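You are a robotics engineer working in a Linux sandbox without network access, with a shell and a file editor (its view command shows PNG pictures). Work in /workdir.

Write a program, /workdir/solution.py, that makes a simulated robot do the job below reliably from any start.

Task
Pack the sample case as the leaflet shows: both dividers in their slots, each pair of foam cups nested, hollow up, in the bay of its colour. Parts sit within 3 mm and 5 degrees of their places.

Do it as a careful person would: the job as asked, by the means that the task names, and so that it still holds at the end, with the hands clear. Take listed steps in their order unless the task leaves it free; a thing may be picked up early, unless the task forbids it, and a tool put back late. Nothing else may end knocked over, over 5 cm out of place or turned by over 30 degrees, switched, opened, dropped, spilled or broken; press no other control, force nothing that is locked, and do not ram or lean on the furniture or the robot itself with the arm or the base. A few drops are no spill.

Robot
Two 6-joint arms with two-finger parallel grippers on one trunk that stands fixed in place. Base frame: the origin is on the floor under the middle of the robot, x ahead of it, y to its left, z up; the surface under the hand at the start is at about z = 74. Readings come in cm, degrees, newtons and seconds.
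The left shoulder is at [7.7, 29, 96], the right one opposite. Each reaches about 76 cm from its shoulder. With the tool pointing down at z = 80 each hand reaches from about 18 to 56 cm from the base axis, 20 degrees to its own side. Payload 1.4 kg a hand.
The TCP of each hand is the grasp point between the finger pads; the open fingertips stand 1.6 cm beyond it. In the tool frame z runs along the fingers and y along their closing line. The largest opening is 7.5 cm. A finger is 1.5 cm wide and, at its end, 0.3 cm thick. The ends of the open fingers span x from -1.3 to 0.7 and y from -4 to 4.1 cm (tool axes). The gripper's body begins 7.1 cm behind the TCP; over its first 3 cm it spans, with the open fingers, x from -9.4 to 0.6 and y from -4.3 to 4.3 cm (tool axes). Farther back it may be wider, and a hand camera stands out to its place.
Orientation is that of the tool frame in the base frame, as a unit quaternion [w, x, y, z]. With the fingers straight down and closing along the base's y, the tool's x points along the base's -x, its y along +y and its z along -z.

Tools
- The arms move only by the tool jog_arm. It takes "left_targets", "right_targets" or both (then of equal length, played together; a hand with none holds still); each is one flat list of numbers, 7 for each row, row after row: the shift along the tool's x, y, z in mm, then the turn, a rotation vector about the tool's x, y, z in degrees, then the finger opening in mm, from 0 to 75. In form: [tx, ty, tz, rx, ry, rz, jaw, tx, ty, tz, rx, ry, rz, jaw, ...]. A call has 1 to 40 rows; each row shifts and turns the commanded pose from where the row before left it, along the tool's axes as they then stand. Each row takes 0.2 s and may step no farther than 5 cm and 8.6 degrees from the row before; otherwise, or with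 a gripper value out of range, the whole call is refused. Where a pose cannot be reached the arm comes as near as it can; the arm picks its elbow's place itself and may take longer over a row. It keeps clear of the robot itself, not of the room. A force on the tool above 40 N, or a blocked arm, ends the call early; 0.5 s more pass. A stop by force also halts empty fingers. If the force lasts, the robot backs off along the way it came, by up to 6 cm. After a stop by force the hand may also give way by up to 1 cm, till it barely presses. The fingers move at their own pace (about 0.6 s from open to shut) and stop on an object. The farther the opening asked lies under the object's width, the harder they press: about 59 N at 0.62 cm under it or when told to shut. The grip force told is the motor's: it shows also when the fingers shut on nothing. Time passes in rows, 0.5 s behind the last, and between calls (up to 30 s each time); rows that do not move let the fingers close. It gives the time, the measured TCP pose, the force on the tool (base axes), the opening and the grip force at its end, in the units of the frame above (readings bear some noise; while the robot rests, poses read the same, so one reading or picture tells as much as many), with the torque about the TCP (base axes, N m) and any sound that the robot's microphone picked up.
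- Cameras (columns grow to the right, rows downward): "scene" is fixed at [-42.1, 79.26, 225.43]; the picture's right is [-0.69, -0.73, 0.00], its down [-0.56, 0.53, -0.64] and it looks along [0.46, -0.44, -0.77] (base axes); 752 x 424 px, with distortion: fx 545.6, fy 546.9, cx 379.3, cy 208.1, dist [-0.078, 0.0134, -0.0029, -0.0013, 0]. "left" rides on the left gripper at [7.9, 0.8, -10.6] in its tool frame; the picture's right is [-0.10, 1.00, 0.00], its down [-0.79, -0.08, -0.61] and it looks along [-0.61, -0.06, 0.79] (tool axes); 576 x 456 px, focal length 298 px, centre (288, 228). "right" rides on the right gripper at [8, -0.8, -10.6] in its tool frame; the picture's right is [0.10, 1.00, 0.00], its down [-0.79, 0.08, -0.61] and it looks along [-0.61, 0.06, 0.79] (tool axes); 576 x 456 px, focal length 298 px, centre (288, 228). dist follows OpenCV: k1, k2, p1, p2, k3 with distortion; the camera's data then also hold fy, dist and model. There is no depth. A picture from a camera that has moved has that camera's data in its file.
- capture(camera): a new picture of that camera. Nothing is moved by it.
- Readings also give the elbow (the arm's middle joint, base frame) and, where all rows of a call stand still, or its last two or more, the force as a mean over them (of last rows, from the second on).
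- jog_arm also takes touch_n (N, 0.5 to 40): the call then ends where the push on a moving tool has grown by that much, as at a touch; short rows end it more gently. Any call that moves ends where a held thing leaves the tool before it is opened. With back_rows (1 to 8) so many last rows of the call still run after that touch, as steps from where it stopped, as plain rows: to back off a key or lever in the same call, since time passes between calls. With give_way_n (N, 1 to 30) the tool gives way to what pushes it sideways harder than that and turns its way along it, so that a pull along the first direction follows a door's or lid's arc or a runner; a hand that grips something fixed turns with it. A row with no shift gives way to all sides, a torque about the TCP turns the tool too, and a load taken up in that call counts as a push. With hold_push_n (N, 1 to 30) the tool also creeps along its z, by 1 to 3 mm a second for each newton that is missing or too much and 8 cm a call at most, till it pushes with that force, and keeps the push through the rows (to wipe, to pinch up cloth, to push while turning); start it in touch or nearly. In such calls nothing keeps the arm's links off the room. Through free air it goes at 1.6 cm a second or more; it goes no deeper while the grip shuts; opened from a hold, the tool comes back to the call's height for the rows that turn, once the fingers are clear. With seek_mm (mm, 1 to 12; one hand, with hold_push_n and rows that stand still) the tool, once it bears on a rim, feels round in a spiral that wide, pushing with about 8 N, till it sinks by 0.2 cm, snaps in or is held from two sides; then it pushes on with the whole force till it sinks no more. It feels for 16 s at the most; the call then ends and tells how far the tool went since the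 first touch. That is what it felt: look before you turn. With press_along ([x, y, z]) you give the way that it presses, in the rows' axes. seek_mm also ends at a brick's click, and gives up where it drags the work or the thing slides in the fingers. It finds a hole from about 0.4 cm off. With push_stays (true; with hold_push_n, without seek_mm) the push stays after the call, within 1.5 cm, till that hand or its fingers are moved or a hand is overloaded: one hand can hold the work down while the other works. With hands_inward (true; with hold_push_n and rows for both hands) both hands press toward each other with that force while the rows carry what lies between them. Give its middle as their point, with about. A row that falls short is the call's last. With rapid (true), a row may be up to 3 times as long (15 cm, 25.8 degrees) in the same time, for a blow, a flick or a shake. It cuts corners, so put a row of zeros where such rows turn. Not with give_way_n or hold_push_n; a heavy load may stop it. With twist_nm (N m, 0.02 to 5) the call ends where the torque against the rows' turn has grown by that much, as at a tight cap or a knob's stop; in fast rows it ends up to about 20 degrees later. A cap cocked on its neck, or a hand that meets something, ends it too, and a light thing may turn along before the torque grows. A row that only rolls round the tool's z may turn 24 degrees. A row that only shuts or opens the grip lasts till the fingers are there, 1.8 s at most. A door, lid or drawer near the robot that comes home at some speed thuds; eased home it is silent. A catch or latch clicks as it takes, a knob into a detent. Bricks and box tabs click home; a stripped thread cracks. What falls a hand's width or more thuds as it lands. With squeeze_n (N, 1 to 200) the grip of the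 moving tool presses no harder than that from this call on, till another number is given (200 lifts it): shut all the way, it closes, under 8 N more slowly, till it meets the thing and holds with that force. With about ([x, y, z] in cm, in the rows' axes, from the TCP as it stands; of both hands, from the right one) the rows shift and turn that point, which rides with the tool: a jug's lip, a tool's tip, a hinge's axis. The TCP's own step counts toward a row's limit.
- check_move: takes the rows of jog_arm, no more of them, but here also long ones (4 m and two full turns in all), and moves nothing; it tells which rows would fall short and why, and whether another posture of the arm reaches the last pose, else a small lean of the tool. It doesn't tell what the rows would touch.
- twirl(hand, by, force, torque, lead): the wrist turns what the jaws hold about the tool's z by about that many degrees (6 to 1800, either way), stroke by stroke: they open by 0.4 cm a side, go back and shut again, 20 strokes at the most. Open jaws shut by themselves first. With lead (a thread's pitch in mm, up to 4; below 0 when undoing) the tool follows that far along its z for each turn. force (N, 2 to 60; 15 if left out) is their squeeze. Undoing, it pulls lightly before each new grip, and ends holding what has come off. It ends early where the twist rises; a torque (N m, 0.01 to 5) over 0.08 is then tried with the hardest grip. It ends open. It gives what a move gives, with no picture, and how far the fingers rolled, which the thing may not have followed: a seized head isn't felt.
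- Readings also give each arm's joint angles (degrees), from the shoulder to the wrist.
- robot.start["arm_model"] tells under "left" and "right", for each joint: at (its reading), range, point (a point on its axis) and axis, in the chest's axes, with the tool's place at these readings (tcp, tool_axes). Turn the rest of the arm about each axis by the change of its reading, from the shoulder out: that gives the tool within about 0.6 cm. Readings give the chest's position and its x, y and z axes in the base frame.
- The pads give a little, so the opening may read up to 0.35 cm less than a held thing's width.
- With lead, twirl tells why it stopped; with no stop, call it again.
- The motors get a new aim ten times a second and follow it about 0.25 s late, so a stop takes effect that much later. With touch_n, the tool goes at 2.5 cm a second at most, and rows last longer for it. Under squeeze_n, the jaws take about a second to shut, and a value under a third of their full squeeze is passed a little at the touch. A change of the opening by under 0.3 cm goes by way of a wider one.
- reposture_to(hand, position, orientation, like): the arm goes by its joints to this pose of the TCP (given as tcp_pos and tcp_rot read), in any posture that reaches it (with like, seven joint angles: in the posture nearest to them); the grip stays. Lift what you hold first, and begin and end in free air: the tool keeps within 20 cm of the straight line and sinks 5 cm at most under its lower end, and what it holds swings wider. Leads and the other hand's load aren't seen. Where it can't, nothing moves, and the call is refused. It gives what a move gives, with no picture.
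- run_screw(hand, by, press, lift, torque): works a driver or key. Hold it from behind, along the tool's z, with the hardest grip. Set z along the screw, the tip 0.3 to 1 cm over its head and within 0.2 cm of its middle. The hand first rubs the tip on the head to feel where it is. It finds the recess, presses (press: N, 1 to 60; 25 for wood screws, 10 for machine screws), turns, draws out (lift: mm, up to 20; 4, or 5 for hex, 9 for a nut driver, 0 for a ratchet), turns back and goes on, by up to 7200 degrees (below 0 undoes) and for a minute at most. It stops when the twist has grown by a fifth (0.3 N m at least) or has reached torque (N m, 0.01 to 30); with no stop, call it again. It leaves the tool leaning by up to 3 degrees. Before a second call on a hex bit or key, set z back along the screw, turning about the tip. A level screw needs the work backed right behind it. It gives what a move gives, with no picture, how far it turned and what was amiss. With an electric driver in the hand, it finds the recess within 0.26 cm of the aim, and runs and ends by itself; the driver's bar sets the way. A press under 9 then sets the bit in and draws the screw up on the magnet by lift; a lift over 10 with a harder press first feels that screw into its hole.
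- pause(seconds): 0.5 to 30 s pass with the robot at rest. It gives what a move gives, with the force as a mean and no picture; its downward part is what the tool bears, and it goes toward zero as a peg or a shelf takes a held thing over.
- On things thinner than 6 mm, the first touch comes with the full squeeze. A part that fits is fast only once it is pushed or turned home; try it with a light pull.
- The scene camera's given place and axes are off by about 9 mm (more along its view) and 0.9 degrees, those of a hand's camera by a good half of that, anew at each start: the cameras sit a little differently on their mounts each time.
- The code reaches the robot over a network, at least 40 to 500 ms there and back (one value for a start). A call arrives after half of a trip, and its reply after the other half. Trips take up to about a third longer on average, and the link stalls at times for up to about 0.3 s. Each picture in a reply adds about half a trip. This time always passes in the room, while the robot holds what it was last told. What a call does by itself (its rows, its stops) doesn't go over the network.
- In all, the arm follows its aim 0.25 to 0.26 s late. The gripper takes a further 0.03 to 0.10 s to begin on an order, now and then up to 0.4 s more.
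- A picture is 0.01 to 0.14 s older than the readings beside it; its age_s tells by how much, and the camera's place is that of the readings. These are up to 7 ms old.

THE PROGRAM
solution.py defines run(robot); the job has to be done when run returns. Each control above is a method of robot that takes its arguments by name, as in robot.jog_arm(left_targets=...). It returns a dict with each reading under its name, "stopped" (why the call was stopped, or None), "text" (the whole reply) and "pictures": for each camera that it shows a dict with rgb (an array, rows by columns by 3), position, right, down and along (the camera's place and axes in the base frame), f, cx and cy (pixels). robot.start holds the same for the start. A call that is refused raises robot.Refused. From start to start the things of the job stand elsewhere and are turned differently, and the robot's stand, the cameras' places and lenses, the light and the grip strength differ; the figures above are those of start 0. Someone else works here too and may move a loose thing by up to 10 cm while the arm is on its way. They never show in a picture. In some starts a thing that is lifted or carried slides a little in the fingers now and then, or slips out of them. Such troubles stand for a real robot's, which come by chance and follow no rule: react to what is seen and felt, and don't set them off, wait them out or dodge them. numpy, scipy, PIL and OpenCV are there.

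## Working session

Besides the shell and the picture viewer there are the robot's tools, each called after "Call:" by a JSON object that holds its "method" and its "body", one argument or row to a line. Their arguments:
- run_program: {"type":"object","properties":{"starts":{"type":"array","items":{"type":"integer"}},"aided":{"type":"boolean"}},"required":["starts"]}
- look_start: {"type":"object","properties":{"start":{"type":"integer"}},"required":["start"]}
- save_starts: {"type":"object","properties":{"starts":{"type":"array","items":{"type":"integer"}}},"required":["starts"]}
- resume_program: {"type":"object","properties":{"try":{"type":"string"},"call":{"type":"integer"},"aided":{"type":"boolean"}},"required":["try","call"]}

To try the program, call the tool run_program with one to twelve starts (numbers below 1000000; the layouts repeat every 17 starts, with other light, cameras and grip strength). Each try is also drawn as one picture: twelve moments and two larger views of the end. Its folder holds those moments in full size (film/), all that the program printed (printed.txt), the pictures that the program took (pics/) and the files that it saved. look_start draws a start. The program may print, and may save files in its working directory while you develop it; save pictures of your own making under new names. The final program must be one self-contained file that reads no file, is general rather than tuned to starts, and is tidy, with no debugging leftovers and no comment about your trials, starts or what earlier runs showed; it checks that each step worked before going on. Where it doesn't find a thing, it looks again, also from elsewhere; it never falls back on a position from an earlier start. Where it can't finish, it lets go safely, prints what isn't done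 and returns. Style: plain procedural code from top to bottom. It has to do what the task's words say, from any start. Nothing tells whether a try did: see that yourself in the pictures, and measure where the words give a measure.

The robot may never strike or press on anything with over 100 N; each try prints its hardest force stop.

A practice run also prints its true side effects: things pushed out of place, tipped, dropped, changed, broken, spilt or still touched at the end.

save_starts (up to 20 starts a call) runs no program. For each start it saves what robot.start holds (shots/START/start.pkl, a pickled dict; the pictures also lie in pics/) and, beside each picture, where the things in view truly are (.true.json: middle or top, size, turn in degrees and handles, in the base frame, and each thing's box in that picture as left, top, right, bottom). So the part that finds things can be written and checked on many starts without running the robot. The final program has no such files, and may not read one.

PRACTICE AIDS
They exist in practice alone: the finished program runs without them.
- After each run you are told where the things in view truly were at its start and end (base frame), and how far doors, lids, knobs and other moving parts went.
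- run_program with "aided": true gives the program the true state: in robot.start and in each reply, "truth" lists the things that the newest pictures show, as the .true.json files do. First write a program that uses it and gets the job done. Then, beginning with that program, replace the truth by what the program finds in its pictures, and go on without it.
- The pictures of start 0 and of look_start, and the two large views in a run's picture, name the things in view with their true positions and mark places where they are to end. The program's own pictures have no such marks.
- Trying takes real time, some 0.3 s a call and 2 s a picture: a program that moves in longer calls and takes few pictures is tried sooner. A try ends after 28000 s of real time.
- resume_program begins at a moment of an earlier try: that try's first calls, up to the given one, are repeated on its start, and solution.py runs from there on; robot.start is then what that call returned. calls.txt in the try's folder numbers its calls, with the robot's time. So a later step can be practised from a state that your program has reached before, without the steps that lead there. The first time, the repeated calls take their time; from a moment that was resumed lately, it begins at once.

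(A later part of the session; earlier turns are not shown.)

Call:
{"method": "run_program", "body": {
  "starts": [300,301,302,303,304,305,306,307,308,309,310,311],
  "aided": false
}}

```text
start 300: the program ran to its end; ended at 773 s after 574 calls; force stops 0; side effects: none; picture: runs/033_start300/film.png
truly, at the start (base frame, cm): slotted divider middle [36.2, -9.5, 77.0], turned -90.0 degrees; slotted divider middle [32.7, -9.5, 77.0], turned -90.0 degrees; foam cup middle [54.0, 10.5, 76.6], turned -90.0 degrees; foam cup middle [40.0, -29.5, 76.6], turned -10.0 degrees; foam cup middle [48.8, -51.8, 76.6], turned 104.0 degrees; foam cup middle [45.8, 26.1, 76.6], turned 166.0 degrees; foam cup middle [54.0, -29.5, 76.6], turned 4.0 degrees; foam cup middle [36.5, 9.0, 76.6], turned 1.0 degrees; foam cup middle [62.8, 23.3, 76.6], turned 162.0 degrees; foam cup middle [34.6, -44.0, 76.6], turned -175.0 degrees; sample case board middle [47.0, -9.5, 75.1], turned -90.0 degrees; sample case middle [51.0, -9.5, 77.3], turned -90.0 degrees
truly, at the end (base frame, cm): slotted divider middle [51.0, -9.5, 77.4], turned -90.0 degrees; slotted divider middle [51.0, -9.5, 77.4], turned -180.0 degrees; foam cup middle [56.8, -3.7, 77.6], turned -90.0 degrees; foam cup middle [56.8, -3.7, 77.0], turned -90.0 degrees; foam cup middle [56.8, -15.2, 77.0], turned 90.0 degrees; foam cup middle [56.8, -15.2, 77.6], turned 90.0 degrees; foam cup middle [45.2, -3.7, 77.0], turned 90.0 degrees; foam cup middle [45.2, -3.7, 77.6], turned -90.0 degrees; foam cup middle [45.3, -15.1, 77.6], turned 90.0 degrees; foam cup middle [45.4, -15.2, 77.0], turned -90.0 degrees; sample case middle [51.0, -9.5, 77.3], turned -90.0 degrees; sample case board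 middle [47.0, -9.5, 75.1], turned -90.0 degrees; sample case leaflet middle [76.1, -13.3, 87.3], turned -88.0 degrees
The case is packed.

start 301: the program ran to its end; ended at 640 s after 541 calls; force stops 0; side effects: none; picture: runs/033_start301/film.png
truly, at the start (base frame, cm): slotted divider middle [31.2, 0.5, 77.0], turned -90.0 degrees; slotted divider middle [27.7, 0.5, 77.0], turned -90.0 degrees; foam cup middle [49.0, 20.5, 76.6], turned -90.0 degrees; foam cup middle [35.0, -19.5, 76.6], turned -10.0 degrees; foam cup middle [52.7, -37.5, 76.6], turned -2.0 degrees; foam cup middle [27.1, 39.1, 76.6], turned 3.0 degrees; foam cup middle [49.0, -19.5, 76.6], turned 4.0 degrees; foam cup middle [35.0, 20.5, 76.6], turned 84.0 degrees; foam cup middle [50.3, 38.9, 76.6], turned 152.0 degrees; foam cup middle [33.4, -38.0, 76.6], turned -143.0 degrees; sample case board middle [42.0, 0.5, 75.1], turned -90.0 degrees; sample case middle [46.0, 0.5, 77.3], turned -90.0 degrees
truly, at the end (base frame, cm): slotted divider middle [46.1, 0.5, 77.4], turned -90.0 degrees; slotted divider middle [46.0, 0.5, 77.4], turned -180.0 degrees; foam cup middle [51.8, 6.4, 77.6], turned -90.0 degrees; foam cup middle [51.8, 6.4, 77.0], turned -90.0 degrees; foam cup middle [51.8, -5.1, 77.0], turned 90.0 degrees; foam cup middle [51.9, -5.1, 77.6], turned 90.0 degrees; foam cup middle [40.2, 6.2, 77.0], turned 89.0 degrees; foam cup middle [40.2, 6.2, 77.6], turned 90.0 degrees; foam cup middle [40.2, -5.2, 77.0], turned 90.0 degrees; foam cup middle [40.2, -5.2, 77.6], turned -90.0 degrees; sample case middle [46.0, 0.5, 77.3], turned -90.0 degrees; sample case board middle [42.0, 0.5, 75.1], turned -90.0 degrees; sample case leaflet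 middle [74.5, -4.1, 87.3], turned -80.0 degrees
Trouble: the yellow divider does not go into its slots
The case is packed.

start 302: the program ran to its end; ended at 712 s after 590 calls; force stops 0; side effects: none; picture: runs/033_start302/film.png
truly, at the start (base frame, cm): slotted divider middle [31.2, 5.5, 77.0], turned -90.0 degrees; slotted divider middle [27.7, 5.5, 77.0], turned -90.0 degrees; foam cup middle [49.0, 25.5, 76.6], turned -90.0 degrees; foam cup middle [35.0, -14.5, 76.6], turned -10.0 degrees; foam cup middle [54.8, -35.6, 76.6], turned 102.0 degrees; foam cup middle [29.4, 38.4, 76.6], turned 85.0 degrees; foam cup middle [49.0, -14.5, 76.6], turned 4.0 degrees; foam cup middle [35.0, 25.5, 76.6], turned 84.0 degrees; foam cup middle [54.1, 44.7, 76.6], turned -24.0 degrees; foam cup middle [39.8, -29.1, 76.6], turned -102.0 degrees; sample case board middle [42.0, 5.5, 75.1], turned -90.0 degrees; sample case middle [46.0, 5.5, 77.3], turned -90.0 degrees
truly, at the end (base frame, cm): slotted divider middle [46.0, 5.5, 77.4], turned -90.0 degrees; slotted divider middle [46.1, 5.5, 77.4], turned 0.0 degrees; foam cup middle [51.9, 11.4, 77.6], turned -90.0 degrees; foam cup middle [51.9, 11.3, 77.0], turned 90.0 degrees; foam cup middle [51.8, -0.3, 77.0], turned 90.0 degrees; foam cup middle [51.8, -0.3, 77.6], turned -90.0 degrees; foam cup middle [40.3, 11.2, 77.6], turned 90.0 degrees; foam cup middle [40.3, 11.2, 77.0], turned 90.0 degrees; foam cup middle [40.2, -0.2, 77.0], turned -89.0 degrees; foam cup middle [40.3, -0.2, 77.6], turned -90.0 degrees; sample case middle [46.0, 5.5, 77.3], turned -90.0 degrees; sample case board middle [42.0, 5.5, 75.1], turned -90.0 degrees; sample case leaflet middle [75.9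, 6.8, 87.3], turned -101.0 degrees
Trouble: the fingers did not shut on the black cup as they should
The case is packed.

start 303: the program ran to its end; ended at 655 s after 533 calls; force stops 0; side effects: none; picture: runs/033_start303/film.png
truly, at the start (base frame, cm): slotted divider middle [21.2, 5.5, 77.0], turned -90.0 degrees; slotted divider middle [17.7, 5.5, 77.0], turned -90.0 degrees; foam cup middle [41.0, 25.5, 76.6], turned 150.0 degrees; foam cup middle [25.0, -14.5, 76.6], turned -10.0 degrees; foam cup middle [47.4, -33.4, 76.6], turned -78.0 degrees; foam cup middle [21.1, 48.2, 76.6], turned 12.0 degrees; foam cup middle [41.1, -17.1, 76.6], turned 96.0 degrees; foam cup middle [25.0, 25.5, 76.6], turned 84.0 degrees; foam cup middle [42.2, 41.6, 76.6], turned -37.0 degrees; sample case middle [36.0, 5.5, 77.3], turned -90.0 degrees; sample case board middle [32.0, 5.5, 75.1], turned -90.0 degrees; sample case leaflet middle [64.0, -3.2, 87.3], turned -80.0 degrees
truly, at the end (base frame, cm): slotted divider middle [36.0, 5.6, 77.4], turned -90.0 degrees; slotted divider middle [36.0, 5.5, 77.4], turned 180.0 degrees; foam cup middle [41.9, 11.3, 77.6], turned 90.0 degrees; foam cup middle [41.8, 11.3, 77.0], turned -90.0 degrees; foam cup middle [41.8, -0.3, 77.0], turned -89.0 degrees; foam cup middle [41.8, -0.3, 77.6], turned -90.0 degrees; foam cup middle [30.3, 11.3, 77.6], turned 91.0 degrees; foam cup middle [30.2, 11.4, 77.0], turned 91.0 degrees; foam cup middle [30.2, -0.2, 77.0], turned -88.0 degrees; foam cup middle [30.2, -0.2, 77.6], turned 92.0 degrees; sample case middle [36.0, 5.5, 77.3], turned -90.0 degrees; sample case board middle [32.0, 5.5, 75.1], turned -90.0 degrees; sample case leaflet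 middle [64.0, -3.2, 87.3], turned -80.0 degrees
The case is packed.

start 304: the program ran to its end; ended at 840 s after 591 calls; force stops 0; side effects: none; picture: runs/033_start304/film.png
truly, at the start (base frame, cm): slotted divider middle [26.2, 5.5, 77.0], turned -90.0 degrees; slotted divider middle [22.7, 5.5, 77.0], turned -90.0 degrees; foam cup middle [49.9, 30.9, 76.6], turned 81.0 degrees; foam cup middle [30.0, -14.5, 76.6], turned -10.0 degrees; foam cup middle [46.0, -34.0, 76.6], turned -57.0 degrees; foam cup middle [22.6, 40.0, 76.6], turned 163.0 degrees; foam cup middle [44.0, -14.5, 76.6], turned 4.0 degrees; foam cup middle [32.7, 24.5, 76.6], turned -86.0 degrees; foam cup middle [48.0, 47.5, 76.6], turned 138.0 degrees; foam cup middle [26.6, -31.8, 76.6], turned -120.0 degrees; sample case board middle [37.0, 5.5, 75.1], turned -90.0 degrees; sample case middle [41.0, 5.5, 77.3], turned -90.0 degrees; sample case leaflet middle [70.1, -4.9, 87.3], turned -97.0 degrees
truly, at the end (base frame, cm): slotted divider middle [41.0, 5.5, 77.4], turned -90.0 degrees; slotted divider middle [41.1, 5.5, 77.4], turned 0.0 degrees; foam cup middle [46.8, 11.3, 77.6], turned 89.0 degrees; foam cup middle [46.8, 11.3, 77.0], turned -90.0 degrees; foam cup middle [46.7, -0.2, 77.0], turned -90.0 degrees; foam cup middle [46.8, -0.2, 77.6], turned -90.0 degrees; foam cup middle [35.2, 11.2, 77.0], turned 89.0 degrees; foam cup middle [35.2, 11.3, 77.6], turned -90.0 degrees; foam cup middle [35.3, -0.3, 77.0], turned 90.0 degrees; foam cup middle [35.3, -0.3, 77.6], turned -90.0 degrees; sample case middle [41.0, 5.5, 77.3], turned -90.0 degrees; sample case board middle [37.0, 5.5, 75.1], turned -90.0 degrees; sample case leaflet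 middle [70.1, -4.9, 87.3], turned -97.0 degrees
The case is packed.

start 305: the program ran to its end; ended at 626 s after 496 calls; force stops 0; side effects: none; picture: runs/033_start305/film.png
truly, at the start (base frame, cm): slotted divider middle [31.2, 0.5, 77.0], turned -90.0 degrees; slotted divider middle [27.7, 0.5, 77.0], turned -90.0 degrees; foam cup middle [47.7, 19.8, 76.6], turned -169.0 degrees; foam cup middle [35.0, -19.5, 76.6], turned -10.0 degrees; foam cup middle [57.5, -35.5, 76.6], turned 35.0 degrees; foam cup middle [35.2, 36.6, 76.6], turned 34.0 degrees; foam cup middle [54.1, -18.5, 76.6], turned -81.0 degrees; foam cup middle [35.0, 20.5, 76.6], turned 84.0 degrees; foam cup middle [54.9, 37.6, 76.6], turned 16.0 degrees; foam cup middle [33.4, -42.3, 76.6], turned -33.0 degrees; sample case board middle [42.0, 0.5, 75.1], turned -90.0 degrees; sample case middle [46.0, 0.5, 77.3], turned -90.0 degrees
truly, at the end (base frame, cm): slotted divider middle [46.0, 0.5, 77.4], turned -90.0 degrees; slotted divider middle [46.1, 0.5, 77.4], turned 0.0 degrees; foam cup middle [51.8, 6.2, 77.6], turned -90.0 degrees; foam cup middle [51.8, 6.3, 77.0], turned 90.0 degrees; foam cup middle [51.9, -5.2, 77.6], turned 90.0 degrees; foam cup middle [51.9, -5.2, 77.0], turned -90.0 degrees; foam cup middle [40.1, 6.3, 77.0], turned -90.0 degrees; foam cup middle [40.1, 6.3, 77.6], turned 90.0 degrees; foam cup middle [40.2, -5.4, 77.0], turned -89.0 degrees; foam cup middle [40.2, -5.4, 77.6], turned 90.0 degrees; sample case middle [46.0, 0.5, 77.3], turned -90.0 degrees; sample case board middle [42.0, 0.5, 75.1], turned -90.0 degrees; sample case leaflet middle [75.7, 1.4, 87.3], turned -93.0 degrees
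The case is packed.

start 306: the program ran to its end; ended at 651 s after 547 calls; force stops 0; side effects: none; picture: runs/033_start306/film.png
truly, at the start (base frame, cm): slotted divider middle [31.2, -4.5, 77.0], turned -90.0 degrees; slotted divider middle [27.7, -4.5, 77.0], turned -90.0 degrees; foam cup middle [49.1, 20.0, 76.6], turned 113.0 degrees; foam cup middle [33.1, -23.6, 76.6], turned 96.0 degrees; foam cup middle [52.4, -46.6, 76.6], turned -177.0 degrees; foam cup middle [34.4, 39.7, 76.3], turned 89.0 degrees; foam cup middle [49.0, -24.5, 76.6], turned 4.0 degrees; foam cup middle [28.3, 22.9, 76.6], turned -103.0 degrees; foam cup middle [52.3, 36.9, 76.6], turned -85.0 degrees; foam cup middle [32.1, -38.7, 76.6], turned -110.0 degrees; sample case board middle [42.0, -4.5, 75.1], turned -90.0 degrees; sample case middle [46.0, -4.5, 77.3], turned -90.0 degrees; sample case leaflet middle [75.1, -13.5, 87.3], turned -87.0 degrees
truly, at the end (base frame, cm): slotted divider middle [46.0, -4.6, 77.4], turned -90.0 degrees; slotted divider middle [46.1, -4.6, 77.4], turned 180.0 degrees; foam cup middle [51.8, 1.2, 77.0], turned 90.0 degrees; foam cup middle [51.8, 1.2, 77.6], turned 90.0 degrees; foam cup middle [51.9, -10.3, 77.6], turned -90.0 degrees; foam cup middle [51.9, -10.4, 77.0], turned -90.0 degrees; foam cup middle [40.1, 1.3, 77.0], turned 90.0 degrees; foam cup middle [40.2, 1.3, 77.6], turned -90.0 degrees; foam cup middle [40.2, -10.2, 77.0], turned -90.0 degrees; foam cup middle [40.2, -10.3, 77.6], turned -90.0 degrees; sample case middle [46.0, -4.5, 77.3], turned -90.0 degrees; sample case board middle [42.0, -4.5, 75.1], turned -90.0 degrees; sample case leaflet middle [75.1, -13.5, 87.3], turned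 -87.0 degrees
The case is packed.

start 307: the program ran to its end; ended at 809 s after 515 calls; force stops 0; side effects: none; picture: runs/033_start307/film.png
truly, at the start (base frame, cm): slotted divider middle [26.2, -9.5, 77.0], turned -90.0 degrees; slotted divider middle [22.7, -9.5, 77.0], turned -90.0 degrees; foam cup middle [44.0, 10.5, 76.6], turned -90.0 degrees; foam cup middle [28.8, -36.2, 76.6], turned -57.0 degrees; foam cup middle [47.6, -47.2, 76.6], turned -154.0 degrees; foam cup middle [28.2, 25.6, 76.6], turned -144.0 degrees; foam cup middle [44.0, -29.5, 76.6], turned 4.0 degrees; foam cup middle [30.0, 10.5, 76.6], turned 84.0 degrees; foam cup middle [47.2, 29.9, 76.6], turned -157.0 degrees; foam cup middle [28.6, -53.6, 76.3], turned 158.0 degrees; sample case middle [41.0, -9.5, 77.3], turned -90.0 degrees; sample case board middle [37.0, -9.5, 75.1], turned -90.0 degrees; sample case leaflet middle [70.0, -16.1, 87.3], turned -86.0 degrees
truly, at the end (base frame, cm): slotted divider middle [41.0, -9.5, 77.4], turned -90.0 degrees; slotted divider middle [41.0, -9.5, 77.4], turned -180.0 degrees; foam cup middle [46.8, -3.8, 77.0], turned -90.0 degrees; foam cup middle [46.7, -3.8, 77.6], turned -90.0 degrees; foam cup middle [46.8, -15.2, 77.7], turned -91.0 degrees; foam cup middle [46.8, -15.3, 77.0], turned -89.0 degrees; foam cup middle [35.3, -3.8, 77.0], turned 90.0 degrees; foam cup middle [35.2, -3.8, 77.6], turned 90.0 degrees; foam cup middle [35.3, -15.3, 77.0], turned 91.0 degrees; foam cup middle [35.3, -15.3, 77.6], turned -90.0 degrees; sample case middle [41.0, -9.5, 77.3], turned -90.0 degrees; sample case board middle [37.0, -9.5, 75.1], turned -90.0 degrees; sample case leaflet middle [70.0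, -16.1, 87.3], turned -86.0 degrees
The case is packed.

start 308: the program ran to its end; ended at 628 s after 547 calls; force stops 0; side effects: none; picture: runs/033_start308/film.png
truly, at the start (base frame, cm): slotted divider middle [26.2, 10.5, 77.0], turned -90.0 degrees; slotted divider middle [22.7, 10.5, 77.0], turned -90.0 degrees; foam cup middle [44.0, 30.5, 76.6], turned -90.0 degrees; foam cup middle [30.0, -9.5, 76.6], turned -10.0 degrees; foam cup middle [48.8, -28.0, 76.6], turned 171.0 degrees; foam cup middle [26.3, 47.9, 76.6], turned 20.0 degrees; foam cup middle [50.1, -14.9, 76.6], turned -172.0 degrees; foam cup middle [28.3, 32.9, 76.6], turned 156.0 degrees; foam cup middle [47.4, 46.6, 76.6], turned -155.0 degrees; foam cup middle [28.7, -31.9, 76.6], turned -169.0 degrees; sample case middle [41.0, 10.5, 77.3], turned -90.0 degrees; sample case board middle [37.0, 10.5, 75.1], turned -90.0 degrees
truly, at the end (base frame, cm): slotted divider middle [41.0, 10.6, 77.4], turned -90.0 degrees; slotted divider middle [40.9, 10.5, 77.4], turned 0.0 degrees; foam cup middle [46.8, 16.3, 77.6], turned -90.0 degrees; foam cup middle [46.7, 16.3, 77.0], turned -90.0 degrees; foam cup middle [46.8, 4.7, 77.0], turned -89.0 degrees; foam cup middle [46.8, 4.7, 77.6], turned -90.0 degrees; foam cup middle [35.2, 16.1, 77.0], turned -91.0 degrees; foam cup middle [35.2, 16.2, 77.6], turned 90.0 degrees; foam cup middle [35.2, 4.7, 77.0], turned 91.0 degrees; foam cup middle [35.2, 4.7, 77.6], turned -90.0 degrees; sample case middle [41.0, 10.5, 77.3], turned -90.0 degrees; sample case board middle [37.0, 10.5, 75.1], turned -90.0 degrees; sample case leaflet middle [70.1, 3.4, 87.3], turned -83.0 degrees
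The case is packed.

start 309: the program ran to its end; ended at 796 s after 569 calls; force stops 0; side effects: none; picture: runs/033_start309/film.png
truly, at the start (base frame, cm): slotted divider middle [36.2, 10.5, 77.0], turned -90.0 degrees; slotted divider middle [32.7, 10.5, 77.0], turned -90.0 degrees; foam cup middle [54.0, 30.5, 76.6], turned -90.0 degrees; foam cup middle [40.0, -9.5, 76.6], turned -10.0 degrees; foam cup middle [56.7, -31.5, 76.6], turned 46.0 degrees; foam cup middle [35.0, 50.1, 76.6], turned -153.0 degrees; foam cup middle [54.0, -9.5, 76.6], turned 4.0 degrees; foam cup middle [40.0, 30.5, 76.6], turned 84.0 degrees; foam cup middle [50.8, 52.6, 76.6], turned -84.0 degrees; foam cup middle [40.4, -27.6, 76.6], turned 89.0 degrees; sample case board middle [47.0, 10.5, 75.1], turned -90.0 degrees; sample case middle [51.0, 10.5, 77.3], turned -90.0 degrees
truly, at the end (base frame, cm): slotted divider middle [51.1, 10.5, 77.4], turned -90.0 degrees; slotted divider middle [51.0, 10.5, 77.4], turned 0.0 degrees; foam cup middle [56.8, 16.3, 77.7], turned -91.0 degrees; foam cup middle [56.9, 16.3, 77.0], turned 88.0 degrees; foam cup middle [56.8, 4.9, 77.0], turned 90.0 degrees; foam cup middle [56.8, 4.8, 77.6], turned 90.0 degrees; foam cup middle [45.2, 16.2, 77.6], turned 90.0 degrees; foam cup middle [45.1, 16.2, 77.0], turned 90.0 degrees; foam cup middle [45.2, 4.8, 77.0], turned -90.0 degrees; foam cup middle [45.2, 4.7, 77.6], turned 90.0 degrees; sample case middle [51.0, 10.5, 77.3], turned -90.0 degrees; sample case board middle [47.0, 10.5, 75.1], turned -90.0 degrees; sample case leaflet middle [75.7, 21.1, 87.3], turned -89.0 degrees
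The case is packed.

start 310: the program ran to its end; ended at 849 s after 548 calls; force stops 0; side effects: none; picture: runs/033_start310/film.png
truly, at the start (base frame, cm): slotted divider middle [31.2, 5.5, 77.0], turned -90.0 degrees; slotted divider middle [27.7, 5.5, 77.0], turned -90.0 degrees; foam cup middle [49.0, 25.5, 76.6], turned -90.0 degrees; foam cup middle [35.0, -14.5, 76.6], turned -10.0 degrees; foam cup middle [52.7, -29.7, 76.6], turned -120.0 degrees; foam cup middle [28.1, 41.4, 76.6], turned -78.0 degrees; foam cup middle [49.0, -14.5, 76.6], turned 4.0 degrees; foam cup middle [31.8, 28.8, 76.6], turned -2.0 degrees; foam cup middle [51.6, 38.3, 76.6], turned -160.0 degrees; foam cup middle [35.0, -28.0, 76.6], turned 131.0 degrees; sample case board middle [42.0, 5.5, 75.1], turned -90.0 degrees; sample case middle [46.0, 5.5, 77.3], turned -90.0 degrees; sample case leaflet middle [70.4, 11.5, 87.3], turned -88.0 degrees
truly, at the end (base frame, cm): slotted divider middle [46.1, 5.5, 77.4], turned -90.0 degrees; slotted divider middle [46.0, 5.5, 77.4], turned 0.0 degrees; foam cup middle [51.8, 11.2, 77.6], turned -90.0 degrees; foam cup middle [51.8, 11.2, 77.0], turned 89.0 degrees; foam cup middle [51.8, -0.2, 77.0], turned -89.0 degrees; foam cup middle [51.8, -0.3, 77.6], turned 91.0 degrees; foam cup middle [40.1, 11.2, 77.0], turned 90.0 degrees; foam cup middle [40.0, 11.3, 77.7], turned 90.0 degrees; foam cup middle [40.2, -0.2, 77.0], turned 92.0 degrees; foam cup middle [40.2, -0.3, 77.7], turned 90.0 degrees; sample case middle [46.0, 5.5, 77.3], turned -90.0 degrees; sample case board middle [42.0, 5.5, 75.1], turned -90.0 degrees; sample case leaflet middle [70.4, 11.5, 87.3], turned -88.0 degrees
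The case is packed.

start 311: the program ran to its end; ended at 727 s after 545 calls; force stops 0; side effects: none; picture: runs/033_start311/film.png
truly, at the start (base frame, cm): slotted divider middle [21.2, 5.5, 77.0], turned -90.0 degrees; foam cup middle [39.0, 25.5, 76.6], turned -90.0 degrees; foam cup middle [25.0, -14.5, 76.6], turned -10.0 degrees; foam cup middle [42.1, -30.1, 76.6], turned 178.0 degrees; foam cup middle [22.8, 41.8, 76.6], turned -14.0 degrees; foam cup middle [39.7, -17.6, 76.6], turned 103.0 degrees; foam cup middle [25.0, 25.5, 76.6], turned 84.0 degrees; foam cup middle [46.4, 38.9, 76.6], turned 113.0 degrees; sample case middle [36.0, 5.5, 77.3], turned -90.0 degrees; sample case board middle [32.0, 5.5, 75.1], turned -90.0 degrees; sample case leaflet middle [61.7, -4.0, 87.3], turned -95.0 degrees
truly, at the end (base frame, cm): slotted divider middle [36.0, 5.5, 77.4], turned -90.0 degrees; slotted divider middle [36.0, 5.6, 77.4], turned 0.0 degrees; foam cup middle [41.8, 11.2, 77.6], turned -90.0 degrees; foam cup middle [41.8, 11.2, 77.0], turned -90.0 degrees; foam cup middle [41.9, -0.3, 77.0], turned -90.0 degrees; foam cup middle [41.9, -0.3, 77.6], turned -90.0 degrees; foam cup middle [30.2, 11.4, 77.6], turned 90.0 degrees; foam cup middle [30.2, 11.3, 77.0], turned 92.0 degrees; foam cup middle [30.2, -0.1, 77.0], turned 90.0 degrees; foam cup middle [30.2, -0.1, 77.6], turned -90.0 degrees; sample case middle [36.0, 5.5, 77.3], turned -90.0 degrees; sample case board middle [32.0, 5.5, 75.1], turned -90.0 degrees; sample case leaflet middle [61.7, -4.0, 87.3], turned -95.0 degrees
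Trouble: the white cup is not where it was
The case is packed.
```

```bash
cd /workdir; ls runs/033_start300 runs/033_start300/film; ls runs/033_start300/pics | tail -4; cmp solution.py tmp/solution_033.py && echo same
```

```text
runs/033_start300:
calls.txt
film
film.png
pics
printed.txt
solution.py

runs/033_start300/film:
00_0s.png
01_29s.png
02_72s.png
03_96s.png
04_140s.png
05_179s.png
06_253s.png
07_315s.png
08_435s.png
09_536s.png
10_698s.png
11_773s.png
619_left.json
619_left.png
624_right.json
624_right.png
same
```

View /workdir/runs/033_start311/film.png

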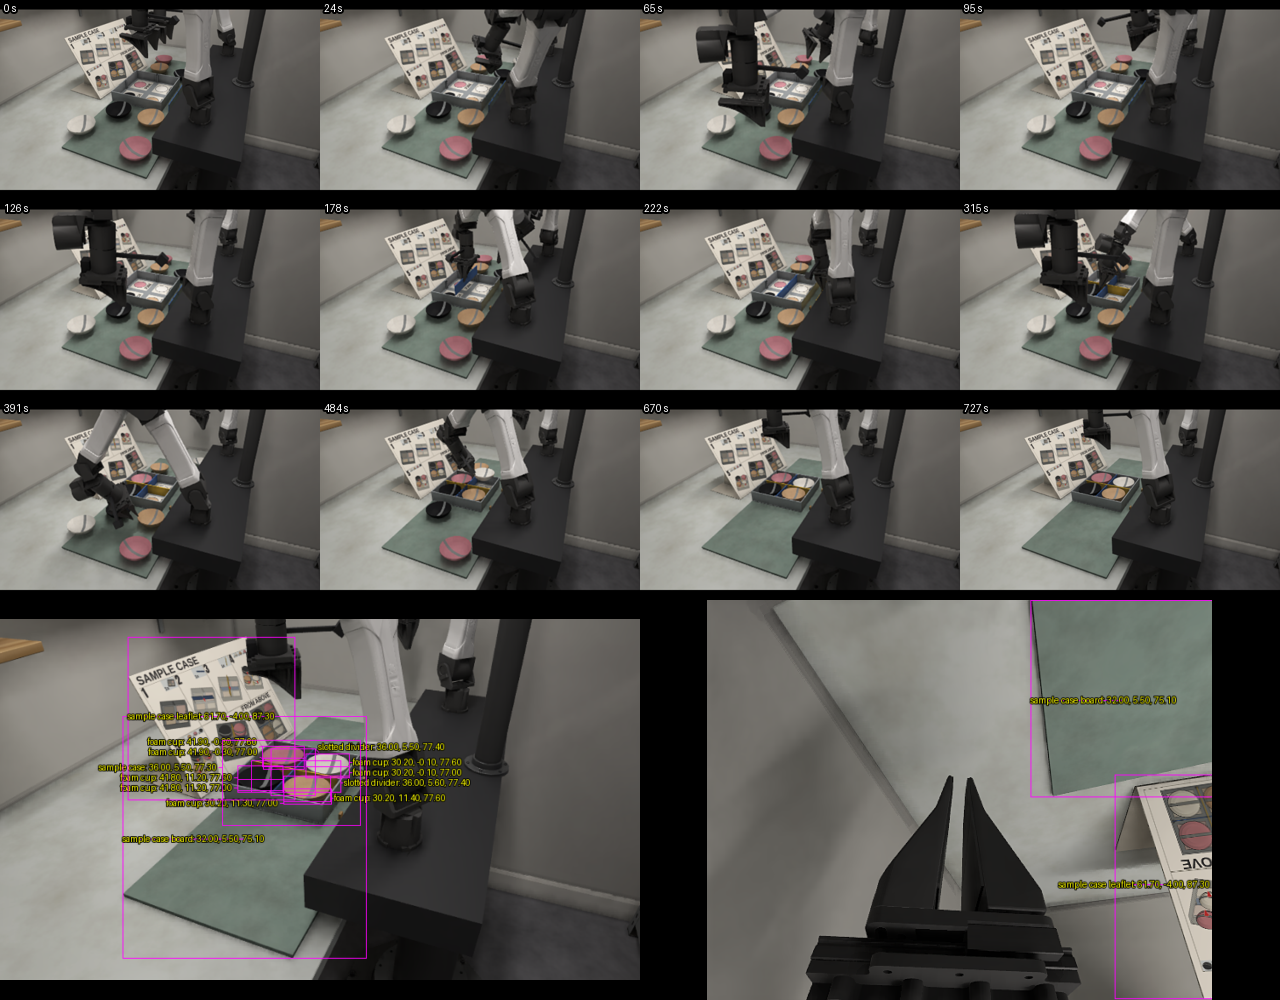

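```bash
cd /workdir; python3 - <<'EOF'
import glob, cv2, numpy as np
ims=[]
for r in sorted(glob.glob('runs/033_*')):
    fs=sorted(glob.glob(r+'/pics/*.png'), key=lambda f:int(f.split('/')[-1].split('_')[0]))
    im=cv2.imread(fs[-1]); im=cv2.resize(im,(400,317),interpolation=cv2.INTER_AREA)
    cv2.putText(im,r[-3:],(5,22),0,0.8,(0,255,255),2); ims.append(im)
cv2.imwrite('tmp/end033.png',np.vstack([np.hstack(ims[i:i+4]) for i in (0,4,8)]))
EOF
for r in runs/033_*; do echo "$r: $(tr '\n' '|' < $r/printed.txt | cut -c1-200)"; grep -ciE 'thud|left the tool' $r/calls.txt; done; head -5 runs/033_start302/calls.txt | cut -c1-200
```

```text
runs/033_start300: The case is packed.|
0
runs/033_start301: Trouble: the yellow divider does not go into its slots|The case is packed.|
0
runs/033_start302: Trouble: the fingers did not shut on the black cup as they should|The case is packed.|
0
runs/033_start303: The case is packed.|
0
runs/033_start304: The case is packed.|
0
runs/033_start305: The case is packed.|
0
runs/033_start306: The case is packed.|
0
runs/033_start307: The case is packed.|
0
runs/033_start308: The case is packed.|
0
runs/033_start309: The case is packed.|
0
runs/033_start310: The case is packed.|
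0
runs/033_start311: Trouble: the white cup is not where it was|The case is packed.|
0
1 0.1 s check_move
2 3.9 s jog_arm
3 4.0 s check_move
4 6.4 s jog_arm
5 6.5 s capture
```

View /workdir/tmp/end033.png

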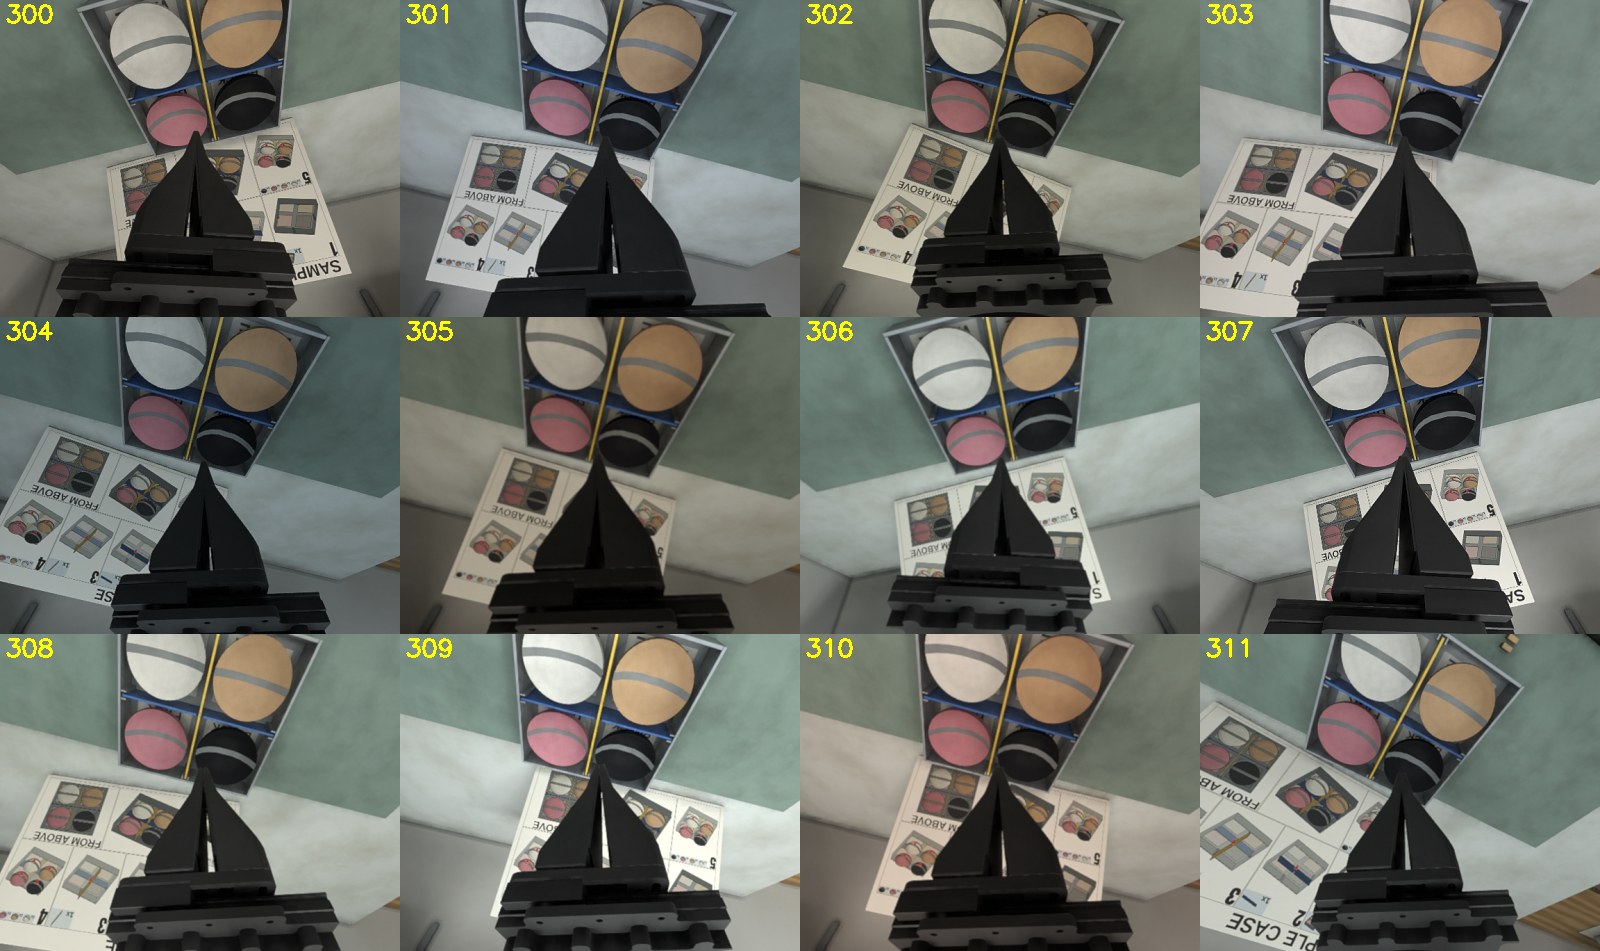

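```bash
cd /workdir; python3 - <<'EOF'
import ast, re, collections
src=open('solution.py').read(); tree=ast.parse(src)
loads=collections.Counter(n.id for n in ast.walk(tree) if isinstance(n,ast.Name) and isinstance(n.ctx,ast.Load))
for n in tree.body:
    if isinstance(n,ast.FunctionDef):
        if not loads[n.name] and n.name!='run': print('unused function',n.name)
        st={x.id for x in ast.walk(n) if isinstance(x,ast.Name) and isinstance(x.ctx,ast.Store)}|{a.arg for a in n.args.args}
        ld={x.id for x in ast.walk(n) if isinstance(x,ast.Name) and isinstance(x.ctx,ast.Load)}
        if st-ld-{'_'}: print(n.name,'unused locals',st-ld-{'_'})
    elif isinstance(n,ast.Assign):
        for x in ast.walk(n.targets[0]):
            if isinstance(x,ast.Name) and not loads[x.id]: print('unused constant',x.id)
import builtins
defined={n.name for n in ast.walk(tree) if isinstance(n,(ast.FunctionDef,ast.ClassDef))}|{x.id for x in ast.walk(tree) if isinstance(x,ast.Name) and isinstance(x.ctx,ast.Store)}|{a.arg for a in ast.walk(tree) if isinstance(a,ast.arg)}|set(dir(builtins))|{'np','cv2','itertools','least_squares','Rotation','trouble'}
print('undefined:',[k for k in loads if k not in defined])
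print('imports:',[l for l in src.split('\n') if re.match(r'\s*(import|from) ',l)])
print('prints:',len(re.findall(r'print\(',src)), 'suspicious words:',re.findall(r'(?i)\b(debug|todo|trial|truth|pickle|practice|earlier run)\b',src))
EOF
cmp solution.py runs/033_start300/solution.py && echo "solution.py is the version that ran on 300-311"
```

```text
search unused locals {'score'}
undefined: []
imports: ['import itertools', 'import cv2', 'import numpy as np', 'from scipy.optimize import least_squares', 'from scipy.spatial.transform import Rotation']
prints: 4 suspicious words: []
solution.py is the version that ran on 300-311
```

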